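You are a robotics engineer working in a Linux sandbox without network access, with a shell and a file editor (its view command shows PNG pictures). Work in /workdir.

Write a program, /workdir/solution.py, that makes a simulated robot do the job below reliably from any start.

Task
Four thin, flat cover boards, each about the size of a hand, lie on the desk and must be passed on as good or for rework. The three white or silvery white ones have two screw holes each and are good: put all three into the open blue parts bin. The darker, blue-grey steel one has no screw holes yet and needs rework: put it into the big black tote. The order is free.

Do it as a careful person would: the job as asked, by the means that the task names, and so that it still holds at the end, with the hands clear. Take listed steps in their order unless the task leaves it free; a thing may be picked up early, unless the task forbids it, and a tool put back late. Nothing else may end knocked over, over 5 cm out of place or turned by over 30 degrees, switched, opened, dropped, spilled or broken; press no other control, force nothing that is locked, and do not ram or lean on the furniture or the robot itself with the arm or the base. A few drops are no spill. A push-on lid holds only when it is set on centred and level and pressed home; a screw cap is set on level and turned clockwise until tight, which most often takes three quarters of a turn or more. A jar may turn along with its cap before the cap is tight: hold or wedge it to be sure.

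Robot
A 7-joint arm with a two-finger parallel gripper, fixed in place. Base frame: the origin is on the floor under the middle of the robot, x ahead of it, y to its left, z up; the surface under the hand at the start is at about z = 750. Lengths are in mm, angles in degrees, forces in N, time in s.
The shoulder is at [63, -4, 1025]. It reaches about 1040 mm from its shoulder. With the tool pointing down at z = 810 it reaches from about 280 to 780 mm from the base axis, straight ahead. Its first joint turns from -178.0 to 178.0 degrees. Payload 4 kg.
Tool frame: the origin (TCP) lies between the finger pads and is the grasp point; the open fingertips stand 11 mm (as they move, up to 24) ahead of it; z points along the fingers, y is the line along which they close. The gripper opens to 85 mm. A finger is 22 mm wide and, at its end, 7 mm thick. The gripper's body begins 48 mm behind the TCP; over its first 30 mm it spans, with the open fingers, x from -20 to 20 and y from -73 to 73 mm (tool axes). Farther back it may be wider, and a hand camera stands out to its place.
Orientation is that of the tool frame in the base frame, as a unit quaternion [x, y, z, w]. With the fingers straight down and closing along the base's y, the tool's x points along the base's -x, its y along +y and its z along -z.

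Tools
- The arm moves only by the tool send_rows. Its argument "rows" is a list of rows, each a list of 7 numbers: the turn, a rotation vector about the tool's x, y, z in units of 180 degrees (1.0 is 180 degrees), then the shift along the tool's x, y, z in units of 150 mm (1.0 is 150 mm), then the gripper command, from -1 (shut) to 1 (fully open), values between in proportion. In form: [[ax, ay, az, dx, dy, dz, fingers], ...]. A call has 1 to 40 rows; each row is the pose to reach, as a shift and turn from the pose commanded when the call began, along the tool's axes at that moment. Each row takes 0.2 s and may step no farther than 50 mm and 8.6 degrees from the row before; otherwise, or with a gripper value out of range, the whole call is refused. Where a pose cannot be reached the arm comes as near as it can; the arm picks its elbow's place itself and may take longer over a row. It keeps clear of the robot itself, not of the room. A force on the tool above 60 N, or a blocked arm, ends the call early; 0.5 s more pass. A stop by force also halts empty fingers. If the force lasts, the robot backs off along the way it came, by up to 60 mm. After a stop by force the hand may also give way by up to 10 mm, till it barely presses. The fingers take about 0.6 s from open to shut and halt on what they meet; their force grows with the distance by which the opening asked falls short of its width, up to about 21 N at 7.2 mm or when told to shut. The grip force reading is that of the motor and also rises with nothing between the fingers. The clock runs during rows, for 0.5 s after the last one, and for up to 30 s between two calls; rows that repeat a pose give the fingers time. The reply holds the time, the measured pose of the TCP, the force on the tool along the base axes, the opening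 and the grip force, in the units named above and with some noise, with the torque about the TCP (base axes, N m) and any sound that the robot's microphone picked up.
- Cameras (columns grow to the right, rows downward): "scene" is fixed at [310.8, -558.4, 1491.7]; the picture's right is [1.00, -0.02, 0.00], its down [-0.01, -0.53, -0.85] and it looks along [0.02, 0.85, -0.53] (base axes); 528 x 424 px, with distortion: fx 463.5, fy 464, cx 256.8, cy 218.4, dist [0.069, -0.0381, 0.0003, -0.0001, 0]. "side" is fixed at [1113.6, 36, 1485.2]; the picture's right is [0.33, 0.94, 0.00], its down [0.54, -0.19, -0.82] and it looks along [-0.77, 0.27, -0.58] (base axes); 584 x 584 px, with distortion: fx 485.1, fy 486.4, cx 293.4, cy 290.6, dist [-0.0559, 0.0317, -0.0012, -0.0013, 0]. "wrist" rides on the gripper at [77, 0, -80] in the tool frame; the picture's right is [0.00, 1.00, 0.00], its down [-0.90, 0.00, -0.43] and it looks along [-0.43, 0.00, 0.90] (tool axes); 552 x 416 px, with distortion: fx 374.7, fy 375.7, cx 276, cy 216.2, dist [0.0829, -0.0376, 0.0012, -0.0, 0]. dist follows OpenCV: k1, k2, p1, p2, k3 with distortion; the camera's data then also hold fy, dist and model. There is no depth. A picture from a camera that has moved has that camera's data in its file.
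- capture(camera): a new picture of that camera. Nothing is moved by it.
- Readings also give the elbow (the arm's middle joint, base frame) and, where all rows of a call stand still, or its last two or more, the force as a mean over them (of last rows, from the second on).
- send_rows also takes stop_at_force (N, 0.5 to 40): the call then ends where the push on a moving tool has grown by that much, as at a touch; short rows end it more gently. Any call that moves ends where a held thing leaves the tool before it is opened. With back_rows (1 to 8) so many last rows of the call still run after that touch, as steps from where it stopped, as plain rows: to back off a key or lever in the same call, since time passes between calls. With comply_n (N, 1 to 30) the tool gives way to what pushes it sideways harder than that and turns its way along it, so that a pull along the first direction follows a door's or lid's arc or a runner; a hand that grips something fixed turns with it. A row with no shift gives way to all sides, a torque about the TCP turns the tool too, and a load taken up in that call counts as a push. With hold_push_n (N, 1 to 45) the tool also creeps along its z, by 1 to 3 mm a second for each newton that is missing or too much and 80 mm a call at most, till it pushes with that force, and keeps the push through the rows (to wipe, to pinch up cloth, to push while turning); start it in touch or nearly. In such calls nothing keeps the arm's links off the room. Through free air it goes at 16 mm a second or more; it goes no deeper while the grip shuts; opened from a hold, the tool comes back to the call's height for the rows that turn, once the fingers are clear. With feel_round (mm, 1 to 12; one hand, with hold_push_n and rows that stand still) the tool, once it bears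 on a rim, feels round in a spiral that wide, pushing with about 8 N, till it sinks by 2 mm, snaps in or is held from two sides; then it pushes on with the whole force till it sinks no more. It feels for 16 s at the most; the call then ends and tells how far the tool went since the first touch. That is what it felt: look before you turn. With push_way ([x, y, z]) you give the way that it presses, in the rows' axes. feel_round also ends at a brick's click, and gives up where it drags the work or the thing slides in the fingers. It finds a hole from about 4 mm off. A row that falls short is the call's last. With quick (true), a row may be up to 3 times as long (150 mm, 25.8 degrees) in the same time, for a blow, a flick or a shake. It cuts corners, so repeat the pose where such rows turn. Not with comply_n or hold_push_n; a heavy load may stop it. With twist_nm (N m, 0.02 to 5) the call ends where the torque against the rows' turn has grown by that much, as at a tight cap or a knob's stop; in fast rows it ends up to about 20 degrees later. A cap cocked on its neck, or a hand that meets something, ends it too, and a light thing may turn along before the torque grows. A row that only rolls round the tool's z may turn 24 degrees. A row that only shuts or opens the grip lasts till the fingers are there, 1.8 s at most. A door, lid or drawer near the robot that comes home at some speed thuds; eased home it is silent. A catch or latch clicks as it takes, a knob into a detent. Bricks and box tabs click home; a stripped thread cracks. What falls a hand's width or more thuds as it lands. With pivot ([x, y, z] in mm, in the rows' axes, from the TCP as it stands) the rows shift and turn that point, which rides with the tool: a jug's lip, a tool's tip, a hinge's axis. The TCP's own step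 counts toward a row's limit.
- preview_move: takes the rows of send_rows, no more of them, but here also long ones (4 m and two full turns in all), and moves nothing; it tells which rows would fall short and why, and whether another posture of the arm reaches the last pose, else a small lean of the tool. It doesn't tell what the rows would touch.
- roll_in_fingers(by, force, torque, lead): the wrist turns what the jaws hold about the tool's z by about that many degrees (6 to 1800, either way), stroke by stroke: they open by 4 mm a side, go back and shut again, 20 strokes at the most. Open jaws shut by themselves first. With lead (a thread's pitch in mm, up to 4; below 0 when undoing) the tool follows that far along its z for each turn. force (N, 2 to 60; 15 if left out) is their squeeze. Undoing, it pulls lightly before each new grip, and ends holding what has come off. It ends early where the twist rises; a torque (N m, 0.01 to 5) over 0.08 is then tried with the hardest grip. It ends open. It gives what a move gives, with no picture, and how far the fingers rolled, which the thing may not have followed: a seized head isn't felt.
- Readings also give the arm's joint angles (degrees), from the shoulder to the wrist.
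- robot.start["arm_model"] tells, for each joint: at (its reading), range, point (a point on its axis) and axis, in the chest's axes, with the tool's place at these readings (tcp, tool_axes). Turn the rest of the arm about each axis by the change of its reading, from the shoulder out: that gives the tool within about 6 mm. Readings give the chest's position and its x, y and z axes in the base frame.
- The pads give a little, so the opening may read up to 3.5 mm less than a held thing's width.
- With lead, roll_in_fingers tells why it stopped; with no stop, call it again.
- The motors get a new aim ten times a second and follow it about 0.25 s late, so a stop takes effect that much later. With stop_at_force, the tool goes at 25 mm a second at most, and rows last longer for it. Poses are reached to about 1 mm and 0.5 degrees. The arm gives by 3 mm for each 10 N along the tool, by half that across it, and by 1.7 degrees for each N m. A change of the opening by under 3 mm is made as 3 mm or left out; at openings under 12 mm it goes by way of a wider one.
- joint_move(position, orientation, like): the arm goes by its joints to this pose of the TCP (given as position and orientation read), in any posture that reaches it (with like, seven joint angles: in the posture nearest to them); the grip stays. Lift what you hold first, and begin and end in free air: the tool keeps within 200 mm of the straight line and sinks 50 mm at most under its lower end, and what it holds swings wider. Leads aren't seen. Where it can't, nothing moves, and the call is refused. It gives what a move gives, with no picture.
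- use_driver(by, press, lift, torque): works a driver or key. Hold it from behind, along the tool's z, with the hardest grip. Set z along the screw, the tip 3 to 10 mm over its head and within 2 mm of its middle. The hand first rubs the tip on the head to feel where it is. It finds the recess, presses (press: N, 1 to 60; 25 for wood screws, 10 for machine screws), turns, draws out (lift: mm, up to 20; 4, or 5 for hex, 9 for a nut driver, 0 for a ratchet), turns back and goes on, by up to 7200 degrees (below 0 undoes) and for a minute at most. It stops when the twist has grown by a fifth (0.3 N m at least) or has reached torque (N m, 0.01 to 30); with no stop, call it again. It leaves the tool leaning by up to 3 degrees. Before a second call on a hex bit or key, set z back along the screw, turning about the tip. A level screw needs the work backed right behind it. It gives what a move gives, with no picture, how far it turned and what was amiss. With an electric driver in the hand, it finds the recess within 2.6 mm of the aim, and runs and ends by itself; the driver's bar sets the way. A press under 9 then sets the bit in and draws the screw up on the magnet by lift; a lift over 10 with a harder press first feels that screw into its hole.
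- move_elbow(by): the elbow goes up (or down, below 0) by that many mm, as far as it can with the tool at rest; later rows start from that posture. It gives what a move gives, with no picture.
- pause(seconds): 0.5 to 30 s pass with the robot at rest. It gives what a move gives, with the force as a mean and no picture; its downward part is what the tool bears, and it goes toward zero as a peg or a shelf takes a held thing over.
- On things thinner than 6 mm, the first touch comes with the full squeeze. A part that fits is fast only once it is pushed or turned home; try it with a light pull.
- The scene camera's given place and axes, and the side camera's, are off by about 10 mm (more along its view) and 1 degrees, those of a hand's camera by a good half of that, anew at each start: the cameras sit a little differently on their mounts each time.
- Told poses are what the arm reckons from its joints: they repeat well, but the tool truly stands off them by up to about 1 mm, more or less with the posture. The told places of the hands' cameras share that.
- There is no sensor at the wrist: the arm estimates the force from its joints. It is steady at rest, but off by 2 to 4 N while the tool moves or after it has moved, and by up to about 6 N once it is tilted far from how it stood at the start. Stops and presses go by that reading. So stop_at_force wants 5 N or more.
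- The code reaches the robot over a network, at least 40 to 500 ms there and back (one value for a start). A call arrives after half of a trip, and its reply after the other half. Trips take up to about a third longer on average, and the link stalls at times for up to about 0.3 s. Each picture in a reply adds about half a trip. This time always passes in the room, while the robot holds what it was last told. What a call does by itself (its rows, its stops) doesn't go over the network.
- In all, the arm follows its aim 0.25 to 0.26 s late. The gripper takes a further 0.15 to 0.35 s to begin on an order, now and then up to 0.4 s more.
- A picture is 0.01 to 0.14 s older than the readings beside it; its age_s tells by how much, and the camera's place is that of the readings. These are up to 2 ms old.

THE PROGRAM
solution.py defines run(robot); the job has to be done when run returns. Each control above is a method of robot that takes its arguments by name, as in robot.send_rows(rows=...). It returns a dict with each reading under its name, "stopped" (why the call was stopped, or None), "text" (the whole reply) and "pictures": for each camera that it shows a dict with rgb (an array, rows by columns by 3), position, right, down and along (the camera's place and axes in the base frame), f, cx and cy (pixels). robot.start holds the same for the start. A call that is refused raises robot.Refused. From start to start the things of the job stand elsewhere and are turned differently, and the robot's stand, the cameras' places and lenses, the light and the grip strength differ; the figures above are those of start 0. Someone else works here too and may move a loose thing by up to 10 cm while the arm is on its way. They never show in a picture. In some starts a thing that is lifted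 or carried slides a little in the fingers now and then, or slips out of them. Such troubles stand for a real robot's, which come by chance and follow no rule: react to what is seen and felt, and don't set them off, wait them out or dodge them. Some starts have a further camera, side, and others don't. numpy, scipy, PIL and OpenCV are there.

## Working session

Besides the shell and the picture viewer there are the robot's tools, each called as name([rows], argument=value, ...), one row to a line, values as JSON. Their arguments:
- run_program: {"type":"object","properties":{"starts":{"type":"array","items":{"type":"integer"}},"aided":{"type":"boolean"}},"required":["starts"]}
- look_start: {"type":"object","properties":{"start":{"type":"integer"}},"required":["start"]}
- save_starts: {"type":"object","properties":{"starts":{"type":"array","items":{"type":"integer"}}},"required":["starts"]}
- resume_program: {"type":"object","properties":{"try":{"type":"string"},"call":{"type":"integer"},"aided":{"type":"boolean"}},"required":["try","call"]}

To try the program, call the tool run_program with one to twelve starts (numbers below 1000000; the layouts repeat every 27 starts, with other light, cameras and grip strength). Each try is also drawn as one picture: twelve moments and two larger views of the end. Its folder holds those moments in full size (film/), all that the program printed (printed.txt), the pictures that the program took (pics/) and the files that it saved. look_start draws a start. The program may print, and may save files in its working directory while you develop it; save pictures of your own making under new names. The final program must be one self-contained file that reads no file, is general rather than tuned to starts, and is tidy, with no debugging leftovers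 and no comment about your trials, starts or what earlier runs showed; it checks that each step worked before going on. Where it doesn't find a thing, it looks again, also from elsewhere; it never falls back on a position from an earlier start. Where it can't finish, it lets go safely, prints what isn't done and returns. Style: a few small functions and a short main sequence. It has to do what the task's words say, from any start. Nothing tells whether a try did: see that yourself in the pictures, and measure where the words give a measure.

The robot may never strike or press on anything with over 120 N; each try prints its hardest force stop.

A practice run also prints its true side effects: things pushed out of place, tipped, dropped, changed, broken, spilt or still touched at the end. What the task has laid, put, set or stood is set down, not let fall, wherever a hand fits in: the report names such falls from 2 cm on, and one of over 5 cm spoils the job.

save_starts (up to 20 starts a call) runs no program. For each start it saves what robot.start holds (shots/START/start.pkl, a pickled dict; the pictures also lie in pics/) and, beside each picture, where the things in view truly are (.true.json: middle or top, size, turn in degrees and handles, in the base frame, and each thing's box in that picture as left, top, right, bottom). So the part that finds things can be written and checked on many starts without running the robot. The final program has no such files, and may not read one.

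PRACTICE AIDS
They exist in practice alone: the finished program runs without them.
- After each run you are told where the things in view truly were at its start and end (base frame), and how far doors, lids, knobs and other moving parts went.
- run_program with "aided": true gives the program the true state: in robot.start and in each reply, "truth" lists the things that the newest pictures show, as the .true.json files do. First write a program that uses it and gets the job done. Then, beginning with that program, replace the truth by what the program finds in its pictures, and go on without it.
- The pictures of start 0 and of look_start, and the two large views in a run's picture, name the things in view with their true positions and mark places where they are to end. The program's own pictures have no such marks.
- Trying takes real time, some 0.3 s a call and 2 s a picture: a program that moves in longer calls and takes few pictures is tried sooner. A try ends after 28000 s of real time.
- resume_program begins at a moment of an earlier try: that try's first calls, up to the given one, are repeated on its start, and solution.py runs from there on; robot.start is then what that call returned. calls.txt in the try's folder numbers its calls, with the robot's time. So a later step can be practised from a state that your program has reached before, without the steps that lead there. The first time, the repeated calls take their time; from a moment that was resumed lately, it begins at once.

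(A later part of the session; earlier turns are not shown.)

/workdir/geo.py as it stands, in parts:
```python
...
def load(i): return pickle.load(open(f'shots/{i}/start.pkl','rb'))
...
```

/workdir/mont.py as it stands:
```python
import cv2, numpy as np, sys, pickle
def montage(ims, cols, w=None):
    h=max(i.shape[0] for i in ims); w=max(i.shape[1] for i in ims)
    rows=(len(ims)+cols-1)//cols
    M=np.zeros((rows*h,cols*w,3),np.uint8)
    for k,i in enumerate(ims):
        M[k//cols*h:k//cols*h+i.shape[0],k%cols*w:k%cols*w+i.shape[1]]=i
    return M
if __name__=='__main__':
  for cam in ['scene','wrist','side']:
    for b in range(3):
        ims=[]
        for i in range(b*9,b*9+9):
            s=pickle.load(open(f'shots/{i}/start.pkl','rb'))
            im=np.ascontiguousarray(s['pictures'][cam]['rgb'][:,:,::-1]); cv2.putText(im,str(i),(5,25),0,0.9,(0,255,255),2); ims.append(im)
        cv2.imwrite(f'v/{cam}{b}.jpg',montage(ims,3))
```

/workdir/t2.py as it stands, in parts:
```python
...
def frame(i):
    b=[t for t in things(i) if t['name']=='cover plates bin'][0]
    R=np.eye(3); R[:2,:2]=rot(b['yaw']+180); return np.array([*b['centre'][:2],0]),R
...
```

run_program(starts=[48,21,12], aided=true)

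```text
start 48: the program ran to its end; ended at 193 s after 159 calls; force stops 0; side effects: none; picture: runs/009_start48/film.png
truly, at the start (base frame, mm): blank cover plate middle [287.0, 289.0, 752.0], turned -63.0 degrees; cover plates bin middle [689.0, 195.0, 795.0], turned -135.0 degrees; steel blank plate middle [390.0, 436.0, 751.0], turned 110.0 degrees; black storage tote middle [39.0, 668.0, 835.0], turned -132.0 degrees; blank cover plate middle [530.0, 368.0, 752.0], turned -141.0 degrees; blank cover plate middle [490.0, 138.0, 752.0], turned -56.0 degrees; purple cordless drill chuck middle [519.0, 114.0, 943.0], turned to -0.0 degrees (shut 0.0, open 360.0); purple cordless drill direction switch middle [602.0, 45.0, 975.0], turned to 20.0 degrees (shut -20.0, open 20.0); purple cordless drill trigger middle [571.0, 71.0, 901.0], slid to -0.0 (shut 0.0, open 8.0); purple cordless drill middle [585.0, 60.0, 883.0], turned -130.0 degrees; drill battery pack middle [582.0, 62.0, 772.0], turned -130.0 degrees
truly, at the end (base frame, mm): blank cover plate middle [402.0, 400.0, 755.0], turned -65.0 degrees; cover plates bin middle [689.0, 195.0, 795.0], turned -135.0 degrees; steel blank plate middle [426.0, 460.0, 751.0], turned 119.0 degrees; black storage tote middle [39.0, 668.0, 835.0], turned -132.0 degrees; blank cover plate middle [530.0, 368.0, 752.0], turned -141.0 degrees; blank cover plate middle [490.0, 138.0, 752.0], turned -56.0 degrees; heat shrink sleeve middle [241.0, 484.0, 752.0], turned -81.0 degrees; heat shrink sleeve middle [229.0, 468.0, 752.0], turned -77.0 degrees; heat shrink sleeve middle [217.0, 452.0, 752.0], turned -73.0 degrees; heat shrink sleeve middle [205.0, 436.0, 752.0], turned -69.0 degrees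; black test lead middle [230.0, 509.0, 752.0]; purple cordless drill chuck middle [519.0, 114.0, 943.0], turned to -0.0 degrees (shut 0.0, open 360.0); camera monitor middle [698.0, 423.0, 1000.0], turned -45.0 degrees; test lead probe middle [261.0, 599.0, 753.0], turned 15.0 degrees; heat shrink sleeve middle [198.0, 545.0, 752.0], turned -59.0 degrees; heat shrink sleeve middle [186.0, 528.0, 752.0], turned -55.0 degrees
truly, parts that move: purple cordless drill chuck turns from 0 (shut) to 360 (open) degrees: -0 at the start, -0 to -0 on the way, -0 at the end; purple cordless drill direction switch turns from -20 (shut) to 20 (open) degrees: 20 at the start, 20 to 20 on the way, 20 at the end; purple cordless drill trigger slides from 0 (shut) to 8 (open) mm: -0 at the start, -0 to -0 on the way, -0 at the end
steel blank plate 32 touch 762.9 w 69.9 30.1 t 11.4
     31,15/0 31,15/0 32,14/0 31,15/0 31,15/0 31,15/1 31,15/0 31,16/2 31,16/2 31,17/2 kept
     set 766.9 0 69.9
steel blank plate 20 touch 765.9 w 69.9 29.7 t 49.6
     19,15/0 19,15/0 19,17/5 9,37/48 9,37/48 9,36/48 9,37/48 9,37/48 9,37/48 9,36/48 kept
     set 774.0 0 48.7
steel blank plate 32 touch 764.2 w 69.9 29.8 t 88.5
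     32,14/0 31,18/4 31,18/4 32,19/5 32,18/5 31,18/5 31,19/5 31,18/5 31,18/5 31,19/5 kept
     set 777.1 0 8.4
blank cover plate 32 touch 763.2 w 69.9 29.9 t 132.3
     31,14/0 31,14/0 31,14/0 32,14/1 31,14/0 31,14/1 31,14/0 32,14/0 31,14/0 31,15/0 kept
     set 766.6 0 69.9
blank cover plate 20 touch 763.1 w 69.9 29.5 t 171.6
     21,14/0 21,14/0 21,15/2 21,17/5 21,17/5 21,18/8 21,18/8 21,18/8 -4,85/2 LOST

start 21: the program ran to its end; ended at 86 s after 74 calls; force stops 0; side effects: none; picture: runs/009_start21/film.png
truly, at the start (base frame, mm): blank cover plate middle [287.0, 289.0, 752.0], turned -63.0 degrees; cover plates bin middle [689.0, 195.0, 795.0], turned -135.0 degrees; steel blank plate middle [390.0, 436.0, 751.0], turned 110.0 degrees; black storage tote middle [39.0, 668.0, 835.0], turned -132.0 degrees; blank cover plate middle [530.0, 368.0, 752.0], turned -141.0 degrees; blank cover plate middle [490.0, 138.0, 752.0], turned -56.0 degrees; heat shrink sleeve middle [205.0, 436.0, 752.0], turned -69.0 degrees; purple cordless drill chuck middle [519.0, 114.0, 943.0], turned to -0.0 degrees (shut 0.0, open 360.0); heat shrink sleeve middle [217.0, 452.0, 752.0], turned -73.0 degrees; heat shrink sleeve middle [229.0, 468.0, 752.0], turned -77.0 degrees; heat shrink sleeve middle [241.0, 484.0, 752.0], turned -81.0 degrees; heat shrink sleeve middle [150.0, 479.0, 752.0], turned -43.0 degrees; heat shrink sleeve middle [162.0, 496.0, 752.0], turned -47.0 degrees; black test lead middle [230.0, 509.0, 752.0]; heat shrink sleeve middle [174.0, 512.0, 752.0], turned -51.0 degrees; heat shrink sleeve middle [186.0, 528.0, 752.0], turned -55.0 degrees
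truly, at the end (base frame, mm): blank cover plate middle [344.0, 408.0, 754.0], turned -64.0 degrees; cover plates bin middle [689.0, 195.0, 795.0], turned -135.0 degrees; steel blank plate middle [421.0, 412.0, 751.0], turned 108.0 degrees; black storage tote middle [39.0, 668.0, 835.0], turned -132.0 degrees; blank cover plate middle [525.0, 364.0, 752.0], turned -146.0 degrees; blank cover plate middle [490.0, 138.0, 752.0], turned -56.0 degrees; heat shrink sleeve middle [205.0, 436.0, 752.0], turned -69.0 degrees; heat shrink sleeve middle [217.0, 452.0, 752.0], turned -73.0 degrees; heat shrink sleeve middle [229.0, 468.0, 752.0], turned -77.0 degrees; heat shrink sleeve middle [241.0, 484.0, 752.0], turned -81.0 degrees; black test lead middle [230.0, 509.0, 752.0]; heat shrink sleeve middle [150.0, 479.0, 752.0], turned -43.0 degrees; heat shrink sleeve middle [162.0, 496.0, 752.0], turned -47.0 degrees; heat shrink sleeve middle [174.0, 512.0, 752.0], turned -51.0 degrees; heat shrink sleeve middle [186.0, 528.0, 752.0], turned -55.0 degrees; heat shrink sleeve middle [198.0, 545.0, 752.0], turned -59.0 degrees
truly, parts that move: purple cordless drill chuck turns from 0 (shut) to 360 (open) degrees: -0 at the start, -0 to -0 on the way, -0 at the end
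steel blank plate 32 touch 765.8 w 70.0 28.7 t 10.4
     32,15/0 32,15/0 32,15/0 32,15/0 31,16/0 32,15/0 32,16/0 31,17/2 17,47/48 18,47/48 kept
     set 775.2 0 43.2
steel blank plate 20 touch 763.6 w 70.0 28.9 t 46.6
     19,16/0 19,17/3 20,88/0 LOST
steel blank plate 32 touch 767.5 w 0.0 19.3 t 62.6
      LOST
blank cover plate 32 touch 762.8 w 70.0 28.1 t 74.9
     32,17/4 32,17/4 32,18/4 80,86/2 LOST

start 12: the program ran to its end; ended at 177 s after 138 calls; force stops 0; side effects: none; picture: runs/009_start12/film.png
truly, at the start (base frame, mm): blank cover plate middle [396.0, 438.0, 752.0], turned -9.0 degrees; cover plates bin middle [760.0, 265.0, 795.0], turned -135.0 degrees; steel blank plate middle [488.0, 530.0, 751.0], turned -45.0 degrees; black storage tote middle [110.0, 739.0, 835.0], turned -132.0 degrees; blank cover plate middle [615.0, 413.0, 752.0], turned -14.0 degrees; blank cover plate middle [520.0, 235.0, 752.0], turned -73.0 degrees; purple cordless drill chuck middle [590.0, 185.0, 943.0], turned to -0.0 degrees (shut 0.0, open 360.0)
truly, at the end (base frame, mm): blank cover plate middle [396.0, 437.0, 752.0], turned -10.0 degrees; cover plates bin middle [760.0, 265.0, 795.0], turned -135.0 degrees; steel blank plate middle [524.0, 578.0, 751.0], turned -37.0 degrees; black storage tote middle [110.0, 739.0, 835.0], turned -132.0 degrees; blank cover plate middle [615.0, 413.0, 752.0], turned -14.0 degrees; blank cover plate middle [520.0, 235.0, 752.0], turned -73.0 degrees; heat shrink sleeve middle [286.0, 523.0, 752.0], turned -74.0 degrees; heat shrink sleeve middle [298.0, 539.0, 752.0], turned -77.0 degrees; heat shrink sleeve middle [264.0, 506.0, 752.0], turned -88.0 degrees; heat shrink sleeve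 middle [312.0, 555.0, 752.0], turned -81.0 degrees; black test lead middle [294.0, 583.0, 752.0]; heat shrink sleeve middle [221.0, 550.0, 752.0], turned -43.0 degrees; heat shrink sleeve middle [233.0, 566.0, 752.0], turned -47.0 degrees; heat shrink sleeve middle [245.0, 583.0, 752.0], turned -51.0 degrees; heat shrink sleeve middle [257.0, 599.0, 752.0], turned -55.0 degrees; heat shrink sleeve middle [269.0, 615.0, 752.0], turned -59.0 degrees
truly, parts that move: purple cordless drill chuck turns from 0 (shut) to 360 (open) degrees: -0 at the start, -0 to -0 on the way, -0 at the end; purple cordless drill trigger slides from 0 (shut) to 8 (open) mm: -0 at the start, -0 to -0 on the way, -0 at the end
steel blank plate 32 touch 762.9 w 69.9 36.9 t 11.9
     34,16/0 34,17/2 34,16/2 33,17/2 20,44/44 21,44/44 21,44/44 21,45/44 21,44/44 21,45/44 kept
     set 776.0 0 37.7
steel blank plate 20 touch 763.4 w 69.9 36.8 t 48.9
     20,16/0 19,15/0 20,15/0 20,15/0 20,15/0 20,15/0 19,15/0 20,15/0 20,15/0 19,17/3 kept
     set 776.0 0 39.2
steel blank plate 32 touch 801.3 w 0.0 29.8 t 95.6
      LOST
blank cover plate 32 touch 764.9 w 70.3 36.5 t 110.3
     31,14/1 31,15/0 31,14/0 31,15/0 31,14/0 31,14/0 31,14/0 31,14/0 31,14/0 31,14/0 kept
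     set 767.0 0 70.3
blank cover plate 20 touch 764.5 w 69.9 36.9 t 149.4
     19,14/0 20,15/0 20,15/0 20,14/0 20,14/0 20,15/0 19,15/0 19,15/0 19,15/0 19,15/0 kept
     set 781.7 0 58.8
```

```bash
cd /workdir; python3 - <<'E'
from geo import *
from t2 import frame
for i in range(0,40,3):
    s=load(i); c=s['pictures']['scene']; a=c['position']+c['along']*(750-c['position'][2])/c['along'][2]
    o,R=frame(i); az=lambda p:np.degrees(np.arctan2(p[1],p[0]-60))
    print(i,((a-o)@R).round(), 'aim az %.0f bin %.0f plates %.0f tote %.0f'%(az(a),az(o),az(o+R@[-120,280,0]),az(o+R@[-124,795,0])))
E
cat > motion_lib.py <<'E'
import numpy as np, pickle
from scipy.spatial.transform import Rotation as Rot
norm = np.linalg.norm
SH = np.array([60., 0, 1025])
def bearing(p): return np.degrees(np.arctan2(p[1], p[0] - 60))
def wrap(a, period=360): return (a + period / 2) % period - period / 2
def frames(Q):
    Q = np.atleast_2d(Q); p = Q[:, :3]
    R = Rot.from_euler('ZYX', np.c_[Q[:, 3:5], np.full(len(Q), 180)], degrees=True)
    axis = np.cross(p - SH, [0, 0, 1]); axis /= norm(axis, axis=1, keepdims=True)
    for _ in range(6):
        over = np.maximum(norm(p - 310 * R.apply([0, 0, 1]) - SH, axis=1) - 729, 0)
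        R = Rot.from_rotvec(axis * over[:, None] / 310) * R
    return p, R
class Arm:
    def __init__(s, robot):
        s.r = robot; s.st = robot.start; s.grip = 1; s.log = [('start', dict(robot.start))]
        p = np.array(s.st['position']); x = Rot.from_quat(s.st['orientation']).apply([1, 0, 0]); j = s.st['joint angles'][6]
        s.q = np.r_[p, bearing(p) + j + wrap(np.degrees(np.arctan2(x[1], x[0])) - bearing(p) - j), 0]
    def go(s, p, yaw, lean=0, step=35, width=None, **kw):
        if width is not None: s.grip = width / 42.5 - 1
        q = np.r_[p, bearing(p) + wrap(yaw - bearing(p)), lean]
        n = int(max(norm((q - s.q)[:3]) / step, norm((q - s.q)[3:]) / 6)) + 1
        Q = np.linspace(s.q, q, n + 1)[1:]
        if not kw: Q = np.r_[Q, [q]]
        for i in range(0, len(Q), 40):
            P, R = frames(Q[i:i + 40]); R0 = Rot.from_quat(s.st['orientation']).inv()
            s.st = s.r.send_rows(rows=np.c_[(R0 * R).as_rotvec() / np.pi, R0.apply(P - s.st['position']) / 150, np.full(len(P), s.grip)].tolist(), **kw)
        s.q = q
        err = norm(np.array(s.st['position']) - p)
        if s.st['stopped']: s.q[:3] = s.st['position']
        if s.st['stopped'] or err > 3 or kw: print('   err %.1f' % err, s.st['position'], s.st['force'], [round(j) for j in s.st['joint angles']], (s.st['stopped'] or '')[:70])
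    def shot(s, tag):
        r = s.r.capture(camera='wrist'); s.log.append((tag, {**s.st, **r})); return r
    def look(s, pt, h, yaw, lean, tag):
        R = Rot.from_euler('ZYX', [yaw, lean, 180], degrees=True); d = R.apply([-.43, 0, .9])
        s.go(pt - d * h / -d[2] - R.apply([77, 0, -80]), yaw, lean); return s.shot(tag)
    def dump(s): pickle.dump(s.log, open('log.pkl', 'wb'))
def desk_frame(truth):
    b = [t for t in truth if t['name'] == 'cover plates bin'][0]
    a = wrap(b['yaw'] + 180); R = Rot.from_euler('z', a, degrees=True); o = np.array([*b['centre'][:2], 0])
    return (lambda u, v, z: o + R.apply([u, v, z])), a
E
cat motion_lib.py > solution.py; cat >> solution.py <<'E'
def run(robot):
    a = Arm(robot); T = robot.start['truth']; D, A = desk_frame(T)
    c = robot.start['pictures']['scene']; az0 = bearing(c['position'] + c['along'] * (750 - c['position'][2]) / c['along'][2])
    try:
        for k, d in enumerate((45, 10, -25)):
            az = np.radians(az0 + d); a.go(np.array([60 + 390 * np.cos(az), 390 * np.sin(az), 1170]), az0 + d + 140); a.shot(f'sweep{k}')
        b = D(0, 0, 800); a.look(b, 430, bearing(b) + 20, -25, 'bin') if False else None
        a.look(D(-20, 40, 800), 400, A + 90, 0, 'bin')
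        P = np.array([t['centre'] for t in T if t['name'].endswith('plate')]); m = P.mean(0)
        a.look(m, 430, bearing(m), -25, 'over')
        t = np.array([t['centre'] for t in T if 'tote' in t['name']][0]); t[2] = 800
        a.look(t, 400, bearing(t), -28, 'tote')
        a.look(m, 430, bearing(m) - 70, -10, 'over2')
        t = [t for t in T if 'steel blank' in t['name']][0]; y = A + 20 + wrap(t['yaw'] - A - 20, 180)
        g = np.array([*t['centre'][:2], 0]) - 32 * np.array([np.cos(np.radians(y)), np.sin(np.radians(y)), 0])
        a.go(g + [0, 0, 1000], y)
        a.go(g + [0, 0, 890], y); a.shot('near'); a.go(g + [0, 0, 790], y); a.shot('hover')
    finally:
        a.dump()
E
```

```text
0 [ 53. 558. 750.] aim az 67 bin 17 plates 42 tote 92
3 [-89. 505. 750.] aim az 68 bin 24 plates 47 tote 89
6 [-107.  537.  750.] aim az 71 bin 24 plates 47 tote 89
9 [ -1. 364. 750.] aim az 50 bin 19 plates 42 tote 89
12 [ 49. 576. 750.] aim az 65 bin 21 plates 42 tote 86
15 [-28. 571. 750.] aim az 72 bin 23 plates 48 tote 92
18 [-129.  531.  750.] aim az 74 bin 23 plates 48 tote 92
21 [-247.  466.  750.] aim az 70 bin 17 plates 42 tote 92
24 [ 59. 525. 750.] aim az 61 bin 21 plates 42 tote 86
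27 [-188.  547.  750.] aim az 76 bin 17 plates 42 tote 92
30 [-214.  475.  750.] aim az 70 bin 24 plates 47 tote 89
33 [-182.  477.  750.] aim az 69 bin 24 plates 47 tote 89
36 [-77. 513. 750.] aim az 65 bin 19 plates 42 tote 89
39 [  2. 376. 750.] aim az 51 bin 21 plates 42 tote 86
```

run_program(starts=[3,13,14,15,17,18,21,22,26,6], aided=true)

```text
start 3: the program crashed; ended at 6 s after 3 calls; force stops 0; side effects: none; picture: runs/010_start3/film.png
truly, at the start (base frame, mm): blank cover plate middle [415.0, 326.0, 752.0], turned 140.0 degrees; cover plates bin middle [725.0, 301.0, 795.0], turned -135.0 degrees; steel blank plate middle [445.0, 513.0, 751.0], turned -4.0 degrees; black storage tote middle [74.0, 774.0, 835.0], turned -132.0 degrees; blank cover plate middle [568.0, 414.0, 752.0], turned -65.0 degrees; blank cover plate middle [494.0, 224.0, 752.0], turned -55.0 degrees; purple cordless drill chuck middle [555.0, 221.0, 943.0], turned to -0.0 degrees (shut 0.0, open 360.0); purple cordless drill direction switch middle [638.0, 151.0, 975.0], turned to 20.0 degrees (shut -20.0, open 20.0); purple cordless drill trigger middle [607.0, 177.0, 901.0], slid to -0.0 (shut 0.0, open 8.0); purple cordless drill middle [620.0, 166.0, 883.0], turned -130.0 degrees
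truly, at the end (base frame, mm): blank cover plate middle [415.0, 326.0, 752.0], turned 140.0 degrees; cover plates bin middle [725.0, 301.0, 795.0], turned -135.0 degrees; steel blank plate middle [445.0, 513.0, 751.0], turned -4.0 degrees; black storage tote middle [74.0, 774.0, 835.0], turned -132.0 degrees; blank cover plate middle [568.0, 414.0, 752.0], turned -65.0 degrees; blank cover plate middle [494.0, 224.0, 752.0], turned -55.0 degrees
truly, parts that move: purple cordless drill chuck turns from 0 (shut) to 360 (open) degrees: -0 at the start, -0 to -0 on the way, -0 at the end; purple cordless drill direction switch turns from -20 (shut) to 20 (open) degrees: 20 at the start, 20 to 20 on the way, 20 at the end; purple cordless drill trigger slides from 0 (shut) to 8 (open) mm: -0 at the start, -0 to -0 on the way, -0 at the end
   err 209.3 [90.3, 256.5, 1194.3] [2.2, -2.4, -0.6] [120, -9, 29, 86, 5, 101, 134] 
Traceback (most recent call last):
  File "solution.py", line 48, in run
    az = np.radians(az0 + d); a.go(np.array([60 + 390 * np.cos(az), 390 * np.sin(az), 1170]), az0 + d + 140); a.shot(f'sweep{k}')
                              ~~~~^^^^^^^^^^^^^^^^^^^^^^^^^^^^^^^^^^^^^^^^^^^^^^^^^^^^^^^^^^^^^^^^^^^^^^^^^^
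  File "solution.py", line 28, in go
    s.st = s.r.send_rows(rows=np.c_[(R0 * R).as_rotvec() / np.pi, R0.apply(P - s.st['position']) / 150, np.full(len(P), s.grip)].tolist(), **kw)
           ~~~~~~~~~~~~~^^^^^^^^^^^^^^^^^^^^^^^^^^^^^^^^^^^^^^^^^^^^^^^^^^^^^^^^^^^^^^^^^^^^^^^^^^^^^^^^^^^^^^^^^^^^^^^^^^^^^^^^^^^^^^^^^^^^^^^^
Refused: row 1 steps farther than a row can; nothing moved

start 13: the program ran to its end; ended at 28 s after 19 calls; force stops 0; side effects: none; picture: runs/010_start13/film.png
truly, at the start (base frame, mm): blank cover plate middle [450.0, 88.0, 752.0], turned -93.0 degrees; cover plates bin middle [675.0, -250.0, 795.0], turned 180.0 degrees; steel blank plate middle [656.0, 108.0, 751.0], turned 152.0 degrees; black storage tote middle [550.0, 545.0, 835.0], turned -177.0 degrees; blank cover plate middle [670.0, -20.0, 752.0], turned 180.0 degrees; blank cover plate middle [532.0, -44.0, 752.0], turned -38.0 degrees; purple cordless drill chuck middle [498.0, -187.0, 943.0], turned to -0.0 degrees (shut 0.0, open 360.0); heat shrink sleeve middle [503.0, 263.0, 752.0], turned -114.0 degrees; heat shrink sleeve middle [523.0, 266.0, 752.0], turned -118.0 degrees; heat shrink sleeve middle [543.0, 269.0, 752.0], turned -122.0 degrees; heat shrink sleeve middle [563.0, 272.0, 752.0], turned -126.0 degrees
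truly, at the end (base frame, mm): blank cover plate middle [450.0, 88.0, 752.0], turned -93.0 degrees; cover plates bin middle [675.0, -250.0, 795.0], turned 180.0 degrees; steel blank plate middle [656.0, 108.0, 751.0], turned 152.0 degrees; black storage tote middle [550.0, 545.0, 835.0], turned -177.0 degrees; blank cover plate middle [670.0, -20.0, 752.0], turned 180.0 degrees; blank cover plate middle [532.0, -44.0, 752.0], turned -38.0 degrees; heat shrink sleeve middle [563.0, 272.0, 752.0], turned -126.0 degrees; heat shrink sleeve middle [543.0, 269.0, 752.0], turned -122.0 degrees; heat shrink sleeve middle [523.0, 266.0, 752.0], turned -118.0 degrees; black test lead middle [573.0, 297.0, 752.0]; heat shrink sleeve middle [503.0, 263.0, 752.0], turned -114.0 degrees; test lead probe middle [658.0, 339.0, 753.0], turned -30.0 degrees; heat shrink sleeve middle [575.0, 345.0, 752.0], turned -104.0 degrees; heat shrink sleeve middle [555.0, 342.0, 752.0], turned -100.0 degrees; heat shrink sleeve middle [535.0, 339.0, 752.0], turned -96.0 degrees; heat shrink sleeve middle [515.0, 336.0, 752.0], turned -92.0 degrees
truly, parts that move: purple cordless drill chuck turns from 0 (shut) to 360 (open) degrees: -0 at the start, -0 to -0 on the way, -0 at the end; purple cordless drill direction switch turns from -20 (shut) to 20 (open) degrees: 20 at the start, 20 to 20 on the way, 20 at the end; purple cordless drill trigger slides from 0 (shut) to 8 (open) mm: -0 at the start, -0 to -0 on the way, -0 at the end; telephone two key slides from 0 (shut) to 3 (open) mm: -0 at the start, -0 to -0 on the way, -0 at the end; telephone five key slides from 0 (shut) to 3 (open) mm: -0 at the start, -0 to -0 on the way, -0 at the end; telephone three key slides from 0 (shut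) to 3 (open) mm: -0 at the start, -0 to -0 on the way, -0 at the end; telephone six key slides from 0 (shut) to 3 (open) mm: -0 at the start, -0 to -0 on the way, -0 at the end; telephone eight key slides from 0 (shut) to 3 (open) mm: -0 at the start, -0 to -0 on the way, -0 at the end

start 14: the program ran to its end; ended at 36 s after 19 calls; force stops 0; side effects: none; picture: runs/010_start14/film.png
truly, at the start (base frame, mm): blank cover plate middle [284.0, 443.0, 752.0], turned 113.0 degrees; cover plates bin middle [689.0, 336.0, 795.0], turned -135.0 degrees; steel blank plate middle [417.0, 601.0, 751.0], turned -45.0 degrees; black storage tote middle [39.0, 810.0, 835.0], turned -132.0 degrees; blank cover plate middle [454.0, 465.0, 752.0], turned -148.0 degrees; blank cover plate middle [361.0, 349.0, 752.0], turned -63.0 degrees
truly, at the end (base frame, mm): blank cover plate middle [284.0, 443.0, 752.0], turned 113.0 degrees; cover plates bin middle [689.0, 336.0, 795.0], turned -135.0 degrees; steel blank plate middle [507.0, 645.0, 751.0], turned -48.0 degrees; black storage tote middle [39.0, 810.0, 835.0], turned -132.0 degrees; blank cover plate middle [454.0, 465.0, 752.0], turned -148.0 degrees; blank cover plate middle [361.0, 349.0, 752.0], turned -63.0 degrees; heat shrink sleeve middle [241.0, 626.0, 752.0], turned -81.0 degrees; heat shrink sleeve middle [229.0, 610.0, 752.0], turned -77.0 degrees; black test lead middle [230.0, 650.0, 752.0]; heat shrink sleeve middle [217.0, 593.0, 752.0], turned -73.0 degrees; heat shrink sleeve middle [205.0, 577.0, 752.0], turned -69.0 degrees; test lead probe middle [261.0, 741.0, 753.0], turned 15.0 degrees; test lead banana plug middle [435.0, 834.0, 753.0], turned 52.0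 degrees; wall plug middle [334.0, 811.0, 758.0], turned -126.0 degrees; heat shrink sleeve middle [198.0, 686.0, 752.0], turned -59.0 degrees; wall plug middle [326.0, 820.0, 758.0], turned -129.0 degrees
truly, parts that move: purple cordless drill chuck turns from 0 (shut) to 360 (open) degrees: -0 at the start, -0 to -0 on the way, -0 at the end; purple cordless drill direction switch turns from -20 (shut) to 20 (open) degrees: 20 at the start, 20 to 20 on the way, 20 at the end; purple cordless drill trigger slides from 0 (shut) to 8 (open) mm: -0 at the start, -0 to -0 on the way, -0 at the end; telephone two key slides from 0 (shut) to 3 (open) mm: -0 at the start, -0 to -0 on the way, -0 at the end; telephone one key slides from 0 (shut) to 3 (open) mm: -0 at the start, -0 to -0 on the way, -0 at the end; telephone five key slides from 0 (shut) to 3 (open) mm: -0 at the start, -0 to -0 on the way, -0 at the end; telephone four key slides from 0 (shut) to 3 (open) mm: -0 at the start, -0 to -0 on the way, -0 at the end; telephone three key slides from 0 (shut) to 3 (open) mm: -0 at the start, -0 to -0 on the way, -0 at the end

start 15: the program ran to its end; ended at 36 s after 19 calls; force stops 0; side effects: none; picture: runs/010_start15/film.png
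truly, at the start (base frame, mm): blank cover plate middle [256.0, 365.0, 752.0], turned -97.0 degrees; cover plates bin middle [689.0, 265.0, 795.0], turned -135.0 degrees; steel blank plate middle [381.0, 475.0, 751.0], turned -40.0 degrees; black storage tote middle [39.0, 739.0, 835.0], turned -132.0 degrees; blank cover plate middle [484.0, 439.0, 752.0], turned 137.0 degrees; blank cover plate middle [460.0, 237.0, 752.0], turned -132.0 degrees; heat shrink sleeve middle [205.0, 506.0, 752.0], turned -69.0 degrees; heat shrink sleeve middle [150.0, 550.0, 752.0], turned -43.0 degrees; heat shrink sleeve middle [217.0, 523.0, 752.0], turned -73.0 degrees; heat shrink sleeve middle [162.0, 566.0, 752.0], turned -47.0 degrees
truly, at the end (base frame, mm): blank cover plate middle [256.0, 365.0, 752.0], turned -97.0 degrees; cover plates bin middle [689.0, 265.0, 795.0], turned -135.0 degrees; steel blank plate middle [359.0, 453.0, 751.0], turned -42.0 degrees; black storage tote middle [39.0, 739.0, 835.0], turned -132.0 degrees; blank cover plate middle [484.0, 439.0, 752.0], turned 137.0 degrees; blank cover plate middle [460.0, 237.0, 752.0], turned -132.0 degrees; heat shrink sleeve middle [241.0, 555.0, 752.0], turned -81.0 degrees; heat shrink sleeve middle [229.0, 539.0, 752.0], turned -77.0 degrees; heat shrink sleeve middle [217.0, 523.0, 752.0], turned -73.0 degrees; heat shrink sleeve middle [205.0, 506.0, 752.0], turned -69.0 degrees; black test lead middle [230.0, 580.0, 752.0]; test lead probe middle [261.0, 670.0, 753.0], turned 15.0 degrees; heat shrink sleeve middle [198.0, 615.0, 752.0], turned -59.0 degrees; heat shrink sleeve middle [186.0, 599.0, 752.0], turned -55.0 degrees; heat shrink sleeve middle [174.0, 583.0, 752.0], turned -51.0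 degrees; heat shrink sleeve middle [162.0, 566.0, 752.0], turned -47.0 degrees
truly, parts that move: purple cordless drill chuck turns from 0 (shut) to 360 (open) degrees: -0 at the start, -0 to -0 on the way, -0 at the end; purple cordless drill direction switch turns from -20 (shut) to 20 (open) degrees: 20 at the start, 20 to 20 on the way, 20 at the end; telephone two key slides from 0 (shut) to 3 (open) mm: -0 at the start, -0 to -0 on the way, -0 at the end; telephone one key slides from 0 (shut) to 3 (open) mm: -0 at the start, -0 to -0 on the way, -0 at the end; telephone five key slides from 0 (shut) to 3 (open) mm: -0 at the start, -0 to -0 on the way, -0 at the end; telephone four key slides from 0 (shut) to 3 (open) mm: -0 at the start, -0 to -0 on the way, -0 at the end; telephone three key slides from 0 (shut) to 3 (open) mm: -0 at the start, -0 to -0 on the way, -0 at the end; telephone six key slides from 0 (shut) to 3 (open) mm: -0 at the start, -0 to -0 on the way, -0 at the end

start 17: the program crashed; ended at 6 s after 3 calls; force stops 0; side effects: none; picture: runs/010_start17/film.png
truly, at the start (base frame, mm): blank cover plate middle [304.0, 406.0, 752.0], turned -134.0 degrees; cover plates bin middle [725.0, 301.0, 795.0], turned -135.0 degrees; steel blank plate middle [422.0, 525.0, 751.0], turned -172.0 degrees; black storage tote middle [74.0, 774.0, 835.0], turned -132.0 degrees; blank cover plate middle [494.0, 432.0, 752.0], turned -46.0 degrees; blank cover plate middle [510.0, 257.0, 752.0], turned 177.0 degrees; purple cordless drill direction switch middle [638.0, 151.0, 975.0], turned to 20.0 degrees (shut -20.0, open 20.0); purple cordless drill chuck middle [555.0, 221.0, 943.0], turned to -0.0 degrees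 (shut 0.0, open 360.0); purple cordless drill trigger middle [607.0, 177.0, 901.0], slid to -0.0 (shut 0.0, open 8.0); purple cordless drill middle [620.0, 166.0, 883.0], turned -130.0 degrees; drill battery pack middle [618.0, 168.0, 772.0], turned -130.0 degrees
truly, at the end (base frame, mm): blank cover plate middle [304.0, 406.0, 752.0], turned -134.0 degrees; cover plates bin middle [725.0, 301.0, 795.0], turned -135.0 degrees; steel blank plate middle [422.0, 525.0, 751.0], turned -172.0 degrees; black storage tote middle [74.0, 774.0, 835.0], turned -132.0 degrees; blank cover plate middle [494.0, 432.0, 752.0], turned -46.0 degrees; blank cover plate middle [510.0, 257.0, 752.0], turned 177.0 degrees
truly, parts that move: purple cordless drill direction switch turns from -20 (shut) to 20 (open) degrees: 20 at the start, 20 to 20 on the way, 20 at the end; purple cordless drill chuck turns from 0 (shut) to 360 (open) degrees: -0 at the start, -0 to -0 on the way, -0 at the end; purple cordless drill trigger slides from 0 (shut) to 8 (open) mm: -0 at the start, -0 to -0 on the way, -0 at the end
   err 138.9 [26.1, 291.8, 1156.8] [-0.8, 0.8, 0.2] [9, 11, -101, 87, 11, 95, 128] 
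Traceback (most recent call last):
  File "solution.py", line 48, in run
    az = np.radians(az0 + d); a.go(np.array([60 + 390 * np.cos(az), 390 * np.sin(az), 1170]), az0 + d + 140); a.shot(f'sweep{k}')
                              ~~~~^^^^^^^^^^^^^^^^^^^^^^^^^^^^^^^^^^^^^^^^^^^^^^^^^^^^^^^^^^^^^^^^^^^^^^^^^^
  File "solution.py", line 28, in go
    s.st = s.r.send_rows(rows=np.c_[(R0 * R).as_rotvec() / np.pi, R0.apply(P - s.st['position']) / 150, np.full(len(P), s.grip)].tolist(), **kw)
           ~~~~~~~~~~~~~^^^^^^^^^^^^^^^^^^^^^^^^^^^^^^^^^^^^^^^^^^^^^^^^^^^^^^^^^^^^^^^^^^^^^^^^^^^^^^^^^^^^^^^^^^^^^^^^^^^^^^^^^^^^^^^^^^^^^^^^
Refused: row 1 steps farther than a row can; nothing moved

start 18: the program crashed; ended at 4 s after 3 calls; force stops 0; side effects: none; picture: runs/010_start18/film.png
truly, at the start (base frame, mm): blank cover plate middle [287.0, 380.0, 752.0], turned -177.0 degrees; cover plates bin middle [689.0, 265.0, 795.0], turned -135.0 degrees; steel blank plate middle [428.0, 542.0, 751.0], turned 56.0 degrees; black storage tote middle [71.0, 778.0, 835.0], turned -136.0 degrees; blank cover plate middle [503.0, 439.0, 752.0], turned -142.0 degrees; blank cover plate middle [395.0, 233.0, 752.0], turned -138.0 degrees; purple cordless drill chuck middle [519.0, 185.0, 943.0], turned to -0.0 degrees (shut 0.0, open 360.0); purple cordless drill direction switch middle [602.0, 116.0, 975.0], turned to 20.0 degrees (shut -20.0, open 20.0); purple cordless drill trigger middle [571.0, 142.0, 901.0], slid to -0.0 (shut 0.0, open 8.0); purple cordless drill middle [585.0, 130.0, 883.0], turned -130.0 degrees; drill battery pack middle [582.0, 132.0, 772.0], turned -130.0 degrees
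truly, at the end (base frame, mm): blank cover plate middle [287.0, 380.0, 752.0], turned -177.0 degrees; cover plates bin middle [689.0, 265.0, 795.0], turned -135.0 degrees; steel blank plate middle [428.0, 542.0, 751.0], turned 56.0 degrees; black storage tote middle [71.0, 778.0, 835.0], turned -136.0 degrees; blank cover plate middle [503.0, 439.0, 752.0], turned -142.0 degrees; blank cover plate middle [395.0, 233.0, 752.0], turned -138.0 degrees
truly, parts that move: purple cordless drill chuck turns from 0 (shut) to 360 (open) degrees: -0 at the start, -0 to -0 on the way, -0 at the end; purple cordless drill direction switch turns from -20 (shut) to 20 (open) degrees: 20 at the start, 20 to 20 on the way, 20 at the end; purple cordless drill trigger slides from 0 (shut) to 8 (open) mm: -0 at the start, -0 to -0 on the way, -0 at the end
   err 195.0 [45.6, 251.4, 1158.1] [0.1, 0.6, 0.6] [126, -10, 26, 94, 5, 95, 131] 
Traceback (most recent call last):
  File "solution.py", line 48, in run
    az = np.radians(az0 + d); a.go(np.array([60 + 390 * np.cos(az), 390 * np.sin(az), 1170]), az0 + d + 140); a.shot(f'sweep{k}')
                              ~~~~^^^^^^^^^^^^^^^^^^^^^^^^^^^^^^^^^^^^^^^^^^^^^^^^^^^^^^^^^^^^^^^^^^^^^^^^^^
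  File "solution.py", line 28, in go
    s.st = s.r.send_rows(rows=np.c_[(R0 * R).as_rotvec() / np.pi, R0.apply(P - s.st['position']) / 150, np.full(len(P), s.grip)].tolist(), **kw)
           ~~~~~~~~~~~~~^^^^^^^^^^^^^^^^^^^^^^^^^^^^^^^^^^^^^^^^^^^^^^^^^^^^^^^^^^^^^^^^^^^^^^^^^^^^^^^^^^^^^^^^^^^^^^^^^^^^^^^^^^^^^^^^^^^^^^^^
Refused: row 1 steps farther than a row can; nothing moved

start 21: the program ran to its end; ended at 35 s after 19 calls; force stops 0; side effects: none; picture: runs/010_start21/film.png
truly, at the start (base frame, mm): blank cover plate middle [287.0, 289.0, 752.0], turned -63.0 degrees; cover plates bin middle [689.0, 195.0, 795.0], turned -135.0 degrees; steel blank plate middle [390.0, 436.0, 751.0], turned 110.0 degrees; black storage tote middle [39.0, 668.0, 835.0], turned -132.0 degrees; blank cover plate middle [530.0, 368.0, 752.0], turned -141.0 degrees; blank cover plate middle [490.0, 138.0, 752.0], turned -56.0 degrees; heat shrink sleeve middle [205.0, 436.0, 752.0], turned -69.0 degrees; purple cordless drill chuck middle [519.0, 114.0, 943.0], turned to -0.0 degrees (shut 0.0, open 360.0); heat shrink sleeve middle [217.0, 452.0, 752.0], turned -73.0 degrees; heat shrink sleeve middle [229.0, 468.0, 752.0], turned -77.0 degrees; heat shrink sleeve middle [241.0, 484.0, 752.0], turned -81.0 degrees; heat shrink sleeve middle [150.0, 479.0, 752.0], turned -43.0 degrees; heat shrink sleeve middle [162.0, 496.0, 752.0], turned -47.0 degrees; black test lead middle [230.0, 509.0, 752.0]; heat shrink sleeve middle [174.0, 512.0, 752.0], turned -51.0 degrees; heat shrink sleeve middle [186.0, 528.0, 752.0], turned -55.0 degrees
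truly, at the end (base frame, mm): blank cover plate middle [287.0, 289.0, 752.0], turned -63.0 degrees; cover plates bin middle [689.0, 195.0, 795.0], turned -135.0 degrees; steel blank plate middle [390.0, 436.0, 751.0], turned 110.0 degrees; black storage tote middle [39.0, 668.0, 835.0], turned -132.0 degrees; blank cover plate middle [530.0, 368.0, 752.0], turned -141.0 degrees; blank cover plate middle [490.0, 138.0, 752.0], turned -56.0 degrees; heat shrink sleeve middle [241.0, 484.0, 752.0], turned -81.0 degrees; heat shrink sleeve middle [229.0, 468.0, 752.0], turned -77.0 degrees; heat shrink sleeve middle [217.0, 452.0, 752.0], turned -73.0 degrees; heat shrink sleeve middle [205.0, 436.0, 752.0], turned -69.0 degrees; black test lead middle [230.0, 509.0, 752.0]; test lead probe middle [261.0, 599.0, 753.0], turned 15.0 degrees; heat shrink sleeve middle [198.0, 545.0, 752.0], turned -59.0 degrees; heat shrink sleeve middle [186.0, 528.0, 752.0], turned -55.0 degrees; heat shrink sleeve middle [174.0, 512.0, 752.0], turned -51.0 degrees; heat shrink sleeve middle [162.0, 496.0, 752.0], turned -47.0 degrees
truly, parts that move: purple cordless drill chuck turns from 0 (shut) to 360 (open) degrees: -0 at the start, -0 to -0 on the way, -0 at the end; telephone one key slides from 0 (shut) to 3 (open) mm: -0 at the start, -0 to -0 on the way, -0 at the end; telephone four key slides from 0 (shut) to 3 (open) mm: -0 at the start, -0 to -0 on the way, -0 at the end; telephone seven key slides from 0 (shut) to 3 (open) mm: -0 at the start, -0 to -0 on the way, -0 at the end; telephone two key slides from 0 (shut) to 3 (open) mm: -0 at the start, -0 to -0 on the way, -0 at the end; purple cordless drill direction switch turns from -20 (shut) to 20 (open) degrees: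 20 at the start, 20 to 20 on the way, 20 at the end; purple cordless drill trigger slides from 0 (shut) to 8 (open) mm: -0 at the start, -0 to -0 on the way, -0 at the end; telephone five key slides from 0 (shut) to 3 (open) mm: -0 at the start, -0 to -0 on the way, -0 at the end

start 22: the program crashed; ended at 6 s after 3 calls; force stops 0; side effects: none; picture: runs/010_start22/film.png
truly, at the start (base frame, mm): blank cover plate middle [290.0, 447.0, 752.0], turned -59.0 degrees; cover plates bin middle [689.0, 336.0, 795.0], turned -135.0 degrees; steel blank plate middle [370.0, 573.0, 751.0], turned -162.0 degrees; black storage tote middle [39.0, 810.0, 835.0], turned -132.0 degrees; blank cover plate middle [522.0, 465.0, 752.0], turned 62.0 degrees; blank cover plate middle [448.0, 307.0, 752.0], turned -106.0 degrees; purple cordless drill chuck middle [519.0, 256.0, 943.0], turned to -0.0 degrees (shut 0.0, open 360.0); purple cordless drill direction switch middle [602.0, 186.0, 975.0], turned to 20.0 degrees (shut -20.0, open 20.0); purple cordless drill trigger middle [571.0, 212.0, 901.0], slid to -0.0 (shut 0.0, open 8.0); purple cordless drill middle [585.0, 201.0, 883.0], turned -130.0 degrees; drill battery pack middle [582.0, 203.0, 772.0], turned -130.0 degrees
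truly, at the end (base frame, mm): blank cover plate middle [290.0, 447.0, 752.0], turned -59.0 degrees; cover plates bin middle [689.0, 336.0, 795.0], turned -135.0 degrees; steel blank plate middle [370.0, 573.0, 751.0], turned -162.0 degrees; black storage tote middle [39.0, 810.0, 835.0], turned -132.0 degrees; blank cover plate middle [522.0, 465.0, 752.0], turned 62.0 degrees; blank cover plate middle [448.0, 307.0, 752.0], turned -106.0 degrees
truly, parts that move: purple cordless drill chuck turns from 0 (shut) to 360 (open) degrees: -0 at the start, -0 to -0 on the way, -0 at the end; purple cordless drill direction switch turns from -20 (shut) to 20 (open) degrees: 20 at the start, 20 to 20 on the way, 20 at the end; purple cordless drill trigger slides from 0 (shut) to 8 (open) mm: -0 at the start, -0 to -0 on the way, -0 at the end
   err 100.4 [-23.4, 316.7, 1162.5] [2.8, 0.0, 0.3] [38, 18, -90, 82, 18, 98, 116] 
Traceback (most recent call last):
  File "solution.py", line 48, in run
    az = np.radians(az0 + d); a.go(np.array([60 + 390 * np.cos(az), 390 * np.sin(az), 1170]), az0 + d + 140); a.shot(f'sweep{k}')
                              ~~~~^^^^^^^^^^^^^^^^^^^^^^^^^^^^^^^^^^^^^^^^^^^^^^^^^^^^^^^^^^^^^^^^^^^^^^^^^^
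  File "solution.py", line 28, in go
    s.st = s.r.send_rows(rows=np.c_[(R0 * R).as_rotvec() / np.pi, R0.apply(P - s.st['position']) / 150, np.full(len(P), s.grip)].tolist(), **kw)
           ~~~~~~~~~~~~~^^^^^^^^^^^^^^^^^^^^^^^^^^^^^^^^^^^^^^^^^^^^^^^^^^^^^^^^^^^^^^^^^^^^^^^^^^^^^^^^^^^^^^^^^^^^^^^^^^^^^^^^^^^^^^^^^^^^^^^^
Refused: row 1 steps farther than a row can; nothing moved

start 26: the program ran to its end; ended at 38 s after 19 calls; force stops 0; side effects: none; picture: runs/010_start26/film.png
truly, at the start (base frame, mm): blank cover plate middle [327.0, 373.0, 752.0], turned -127.0 degrees; cover plates bin middle [689.0, 194.0, 795.0], turned -135.0 degrees; steel blank plate middle [417.0, 460.0, 751.0], turned -45.0 degrees; black storage tote middle [39.0, 668.0, 835.0], turned -132.0 degrees; blank cover plate middle [574.0, 359.0, 752.0], turned -130.0 degrees; blank cover plate middle [429.0, 248.0, 752.0], turned 101.0 degrees; telephone one key middle [-134.0, 774.0, 1085.0], slid to -0.0 (shut 0.0, open 3.0); telephone four key middle [-134.0, 774.0, 1059.0], slid to -0.0 (shut 0.0, open 3.0)
truly, at the end (base frame, mm): blank cover plate middle [327.0, 373.0, 752.0], turned -127.0 degrees; cover plates bin middle [689.0, 194.0, 795.0], turned -135.0 degrees; steel blank plate middle [417.0, 460.0, 751.0], turned -45.0 degrees; black storage tote middle [39.0, 668.0, 835.0], turned -132.0 degrees; blank cover plate middle [574.0, 359.0, 752.0], turned -130.0 degrees; blank cover plate middle [429.0, 248.0, 752.0], turned 101.0 degrees; heat shrink sleeve middle [241.0, 484.0, 752.0], turned -81.0 degrees; heat shrink sleeve middle [229.0, 468.0, 752.0], turned -77.0 degrees; black test lead middle [230.0, 509.0, 752.0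]; heat shrink sleeve middle [217.0, 452.0, 752.0], turned -73.0 degrees; heat shrink sleeve middle [205.0, 436.0, 752.0], turned -69.0 degrees; test lead probe middle [261.0, 599.0, 753.0], turned 15.0 degrees; heat shrink sleeve middle [198.0, 544.0, 752.0], turned -59.0 degrees; heat shrink sleeve middle [186.0, 528.0, 752.0], turned -55.0 degrees; small white tub middle [322.0, 682.0, 773.0], turned -135.0 degrees; heat shrink sleeve middle [174.0, 512.0, 752.0], turned -51.0 degrees
truly, parts that move: telephone one key slides from 0 (shut) to 3 (open) mm: -0 at the start, -0 to -0 on the way, -0 at the end; telephone four key slides from 0 (shut) to 3 (open) mm: -0 at the start, -0 to -0 on the way, -0 at the end; telephone seven key slides from 0 (shut) to 3 (open) mm: -0 at the start, -0 to -0 on the way, -0 at the end; telephone two key slides from 0 (shut) to 3 (open) mm: -0 at the start, -0 to -0 on the way, -0 at the end; telephone star key slides from 0 (shut) to 3 (open) mm: -0 at the start, -0 to -0 on the way, -0 at the end; purple cordless drill chuck turns from 0 (shut) to 360 (open) degrees: -0 at the start, -0 to -0 on the way, -0 at the end; purple cordless drill direction switch turns from -20 (shut) to 20 (open) degrees: 20 at the start, 20 to 20 on the way, 20 at the end; purple cordless drill trigger slides from 0 (shut) to 8 (open) mm: -0 at the start, -0 to -0 on the way, -0 at the end

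start 6: the program ran to its end; ended at 33 s after 19 calls; force stops 0; side effects: none; picture: runs/010_start6/film.png
truly, at the start (base frame, mm): blank cover plate middle [350.0, 441.0, 752.0], turned 157.0 degrees; cover plates bin middle [725.0, 301.0, 795.0], turned -135.0 degrees; steel blank plate middle [430.0, 584.0, 751.0], turned -145.0 degrees; black storage tote middle [74.0, 774.0, 835.0], turned -132.0 degrees; blank cover plate middle [567.0, 420.0, 752.0], turned 128.0 degrees; blank cover plate middle [468.0, 311.0, 752.0], turned -43.0 degrees
truly, at the end (base frame, mm): blank cover plate middle [350.0, 441.0, 752.0], turned 157.0 degrees; cover plates bin middle [725.0, 301.0, 795.0], turned -135.0 degrees; steel blank plate middle [430.0, 584.0, 751.0], turned -145.0 degrees; black storage tote middle [74.0, 774.0, 835.0], turned -132.0 degrees; blank cover plate middle [567.0, 420.0, 752.0], turned 128.0 degrees; blank cover plate middle [468.0, 311.0, 752.0], turned -43.0 degrees; heat shrink sleeve middle [276.0, 590.0, 752.0], turned -81.0 degrees; heat shrink sleeve middle [264.0, 574.0, 752.0], turned -77.0 degrees; black test lead middle [265.0, 615.0, 752.0]; heat shrink sleeve middle [252.0, 558.0, 752.0], turned -73.0 degrees; heat shrink sleeve middle [240.0, 542.0, 752.0], turned -69.0 degrees; test lead probe middle [296.0, 706.0, 753.0], turned 15.0 degrees; heat shrink sleeve middle [233.0, 651.0, 752.0], turned -59.0 degrees; heat shrink sleeve middle [221.0, 634.0, 752.0], turned -55.0 degrees; heat shrink sleeve middle [209.0, 618.0, 752.0], turned -51.0 degrees; heat shrink sleeve middle [197.0, 602.0, 752.0], turned -47.0 degrees
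truly, parts that move: purple cordless drill chuck turns from 0 (shut) to 360 (open) degrees: -0 at the start, -0 to -0 on the way, -0 at the end; purple cordless drill direction switch turns from -20 (shut) to 20 (open) degrees: 20 at the start, 20 to 20 on the way, 20 at the end; purple cordless drill trigger slides from 0 (shut) to 8 (open) mm: -0 at the start, -0 to -0 on the way, -0 at the end; telephone one key slides from 0 (shut) to 3 (open) mm: -0 at the start, -0 to -0 on the way, -0 at the end; telephone two key slides from 0 (shut) to 3 (open) mm: -0 at the start, -0 to -0 on the way, -0 at the end; telephone four key slides from 0 (shut) to 3 (open) mm: -0 at the start, -0 to -0 on the way, -0 at the end; telephone five key slides from 0 (shut) to 3 (open) mm: -0 at the start, -0 to -0 on the way, -0 at the end; telephone three key slides from 0 (shut) to 3 (open) mm: -0 at the start, -0 to -0 on the way, -0 at the end
   err 3.6 [73.1, 727.7, 1089.9] [0.7, 1.7, 0.9] [73, 46, -45, 46, 38, 70, -16]
```

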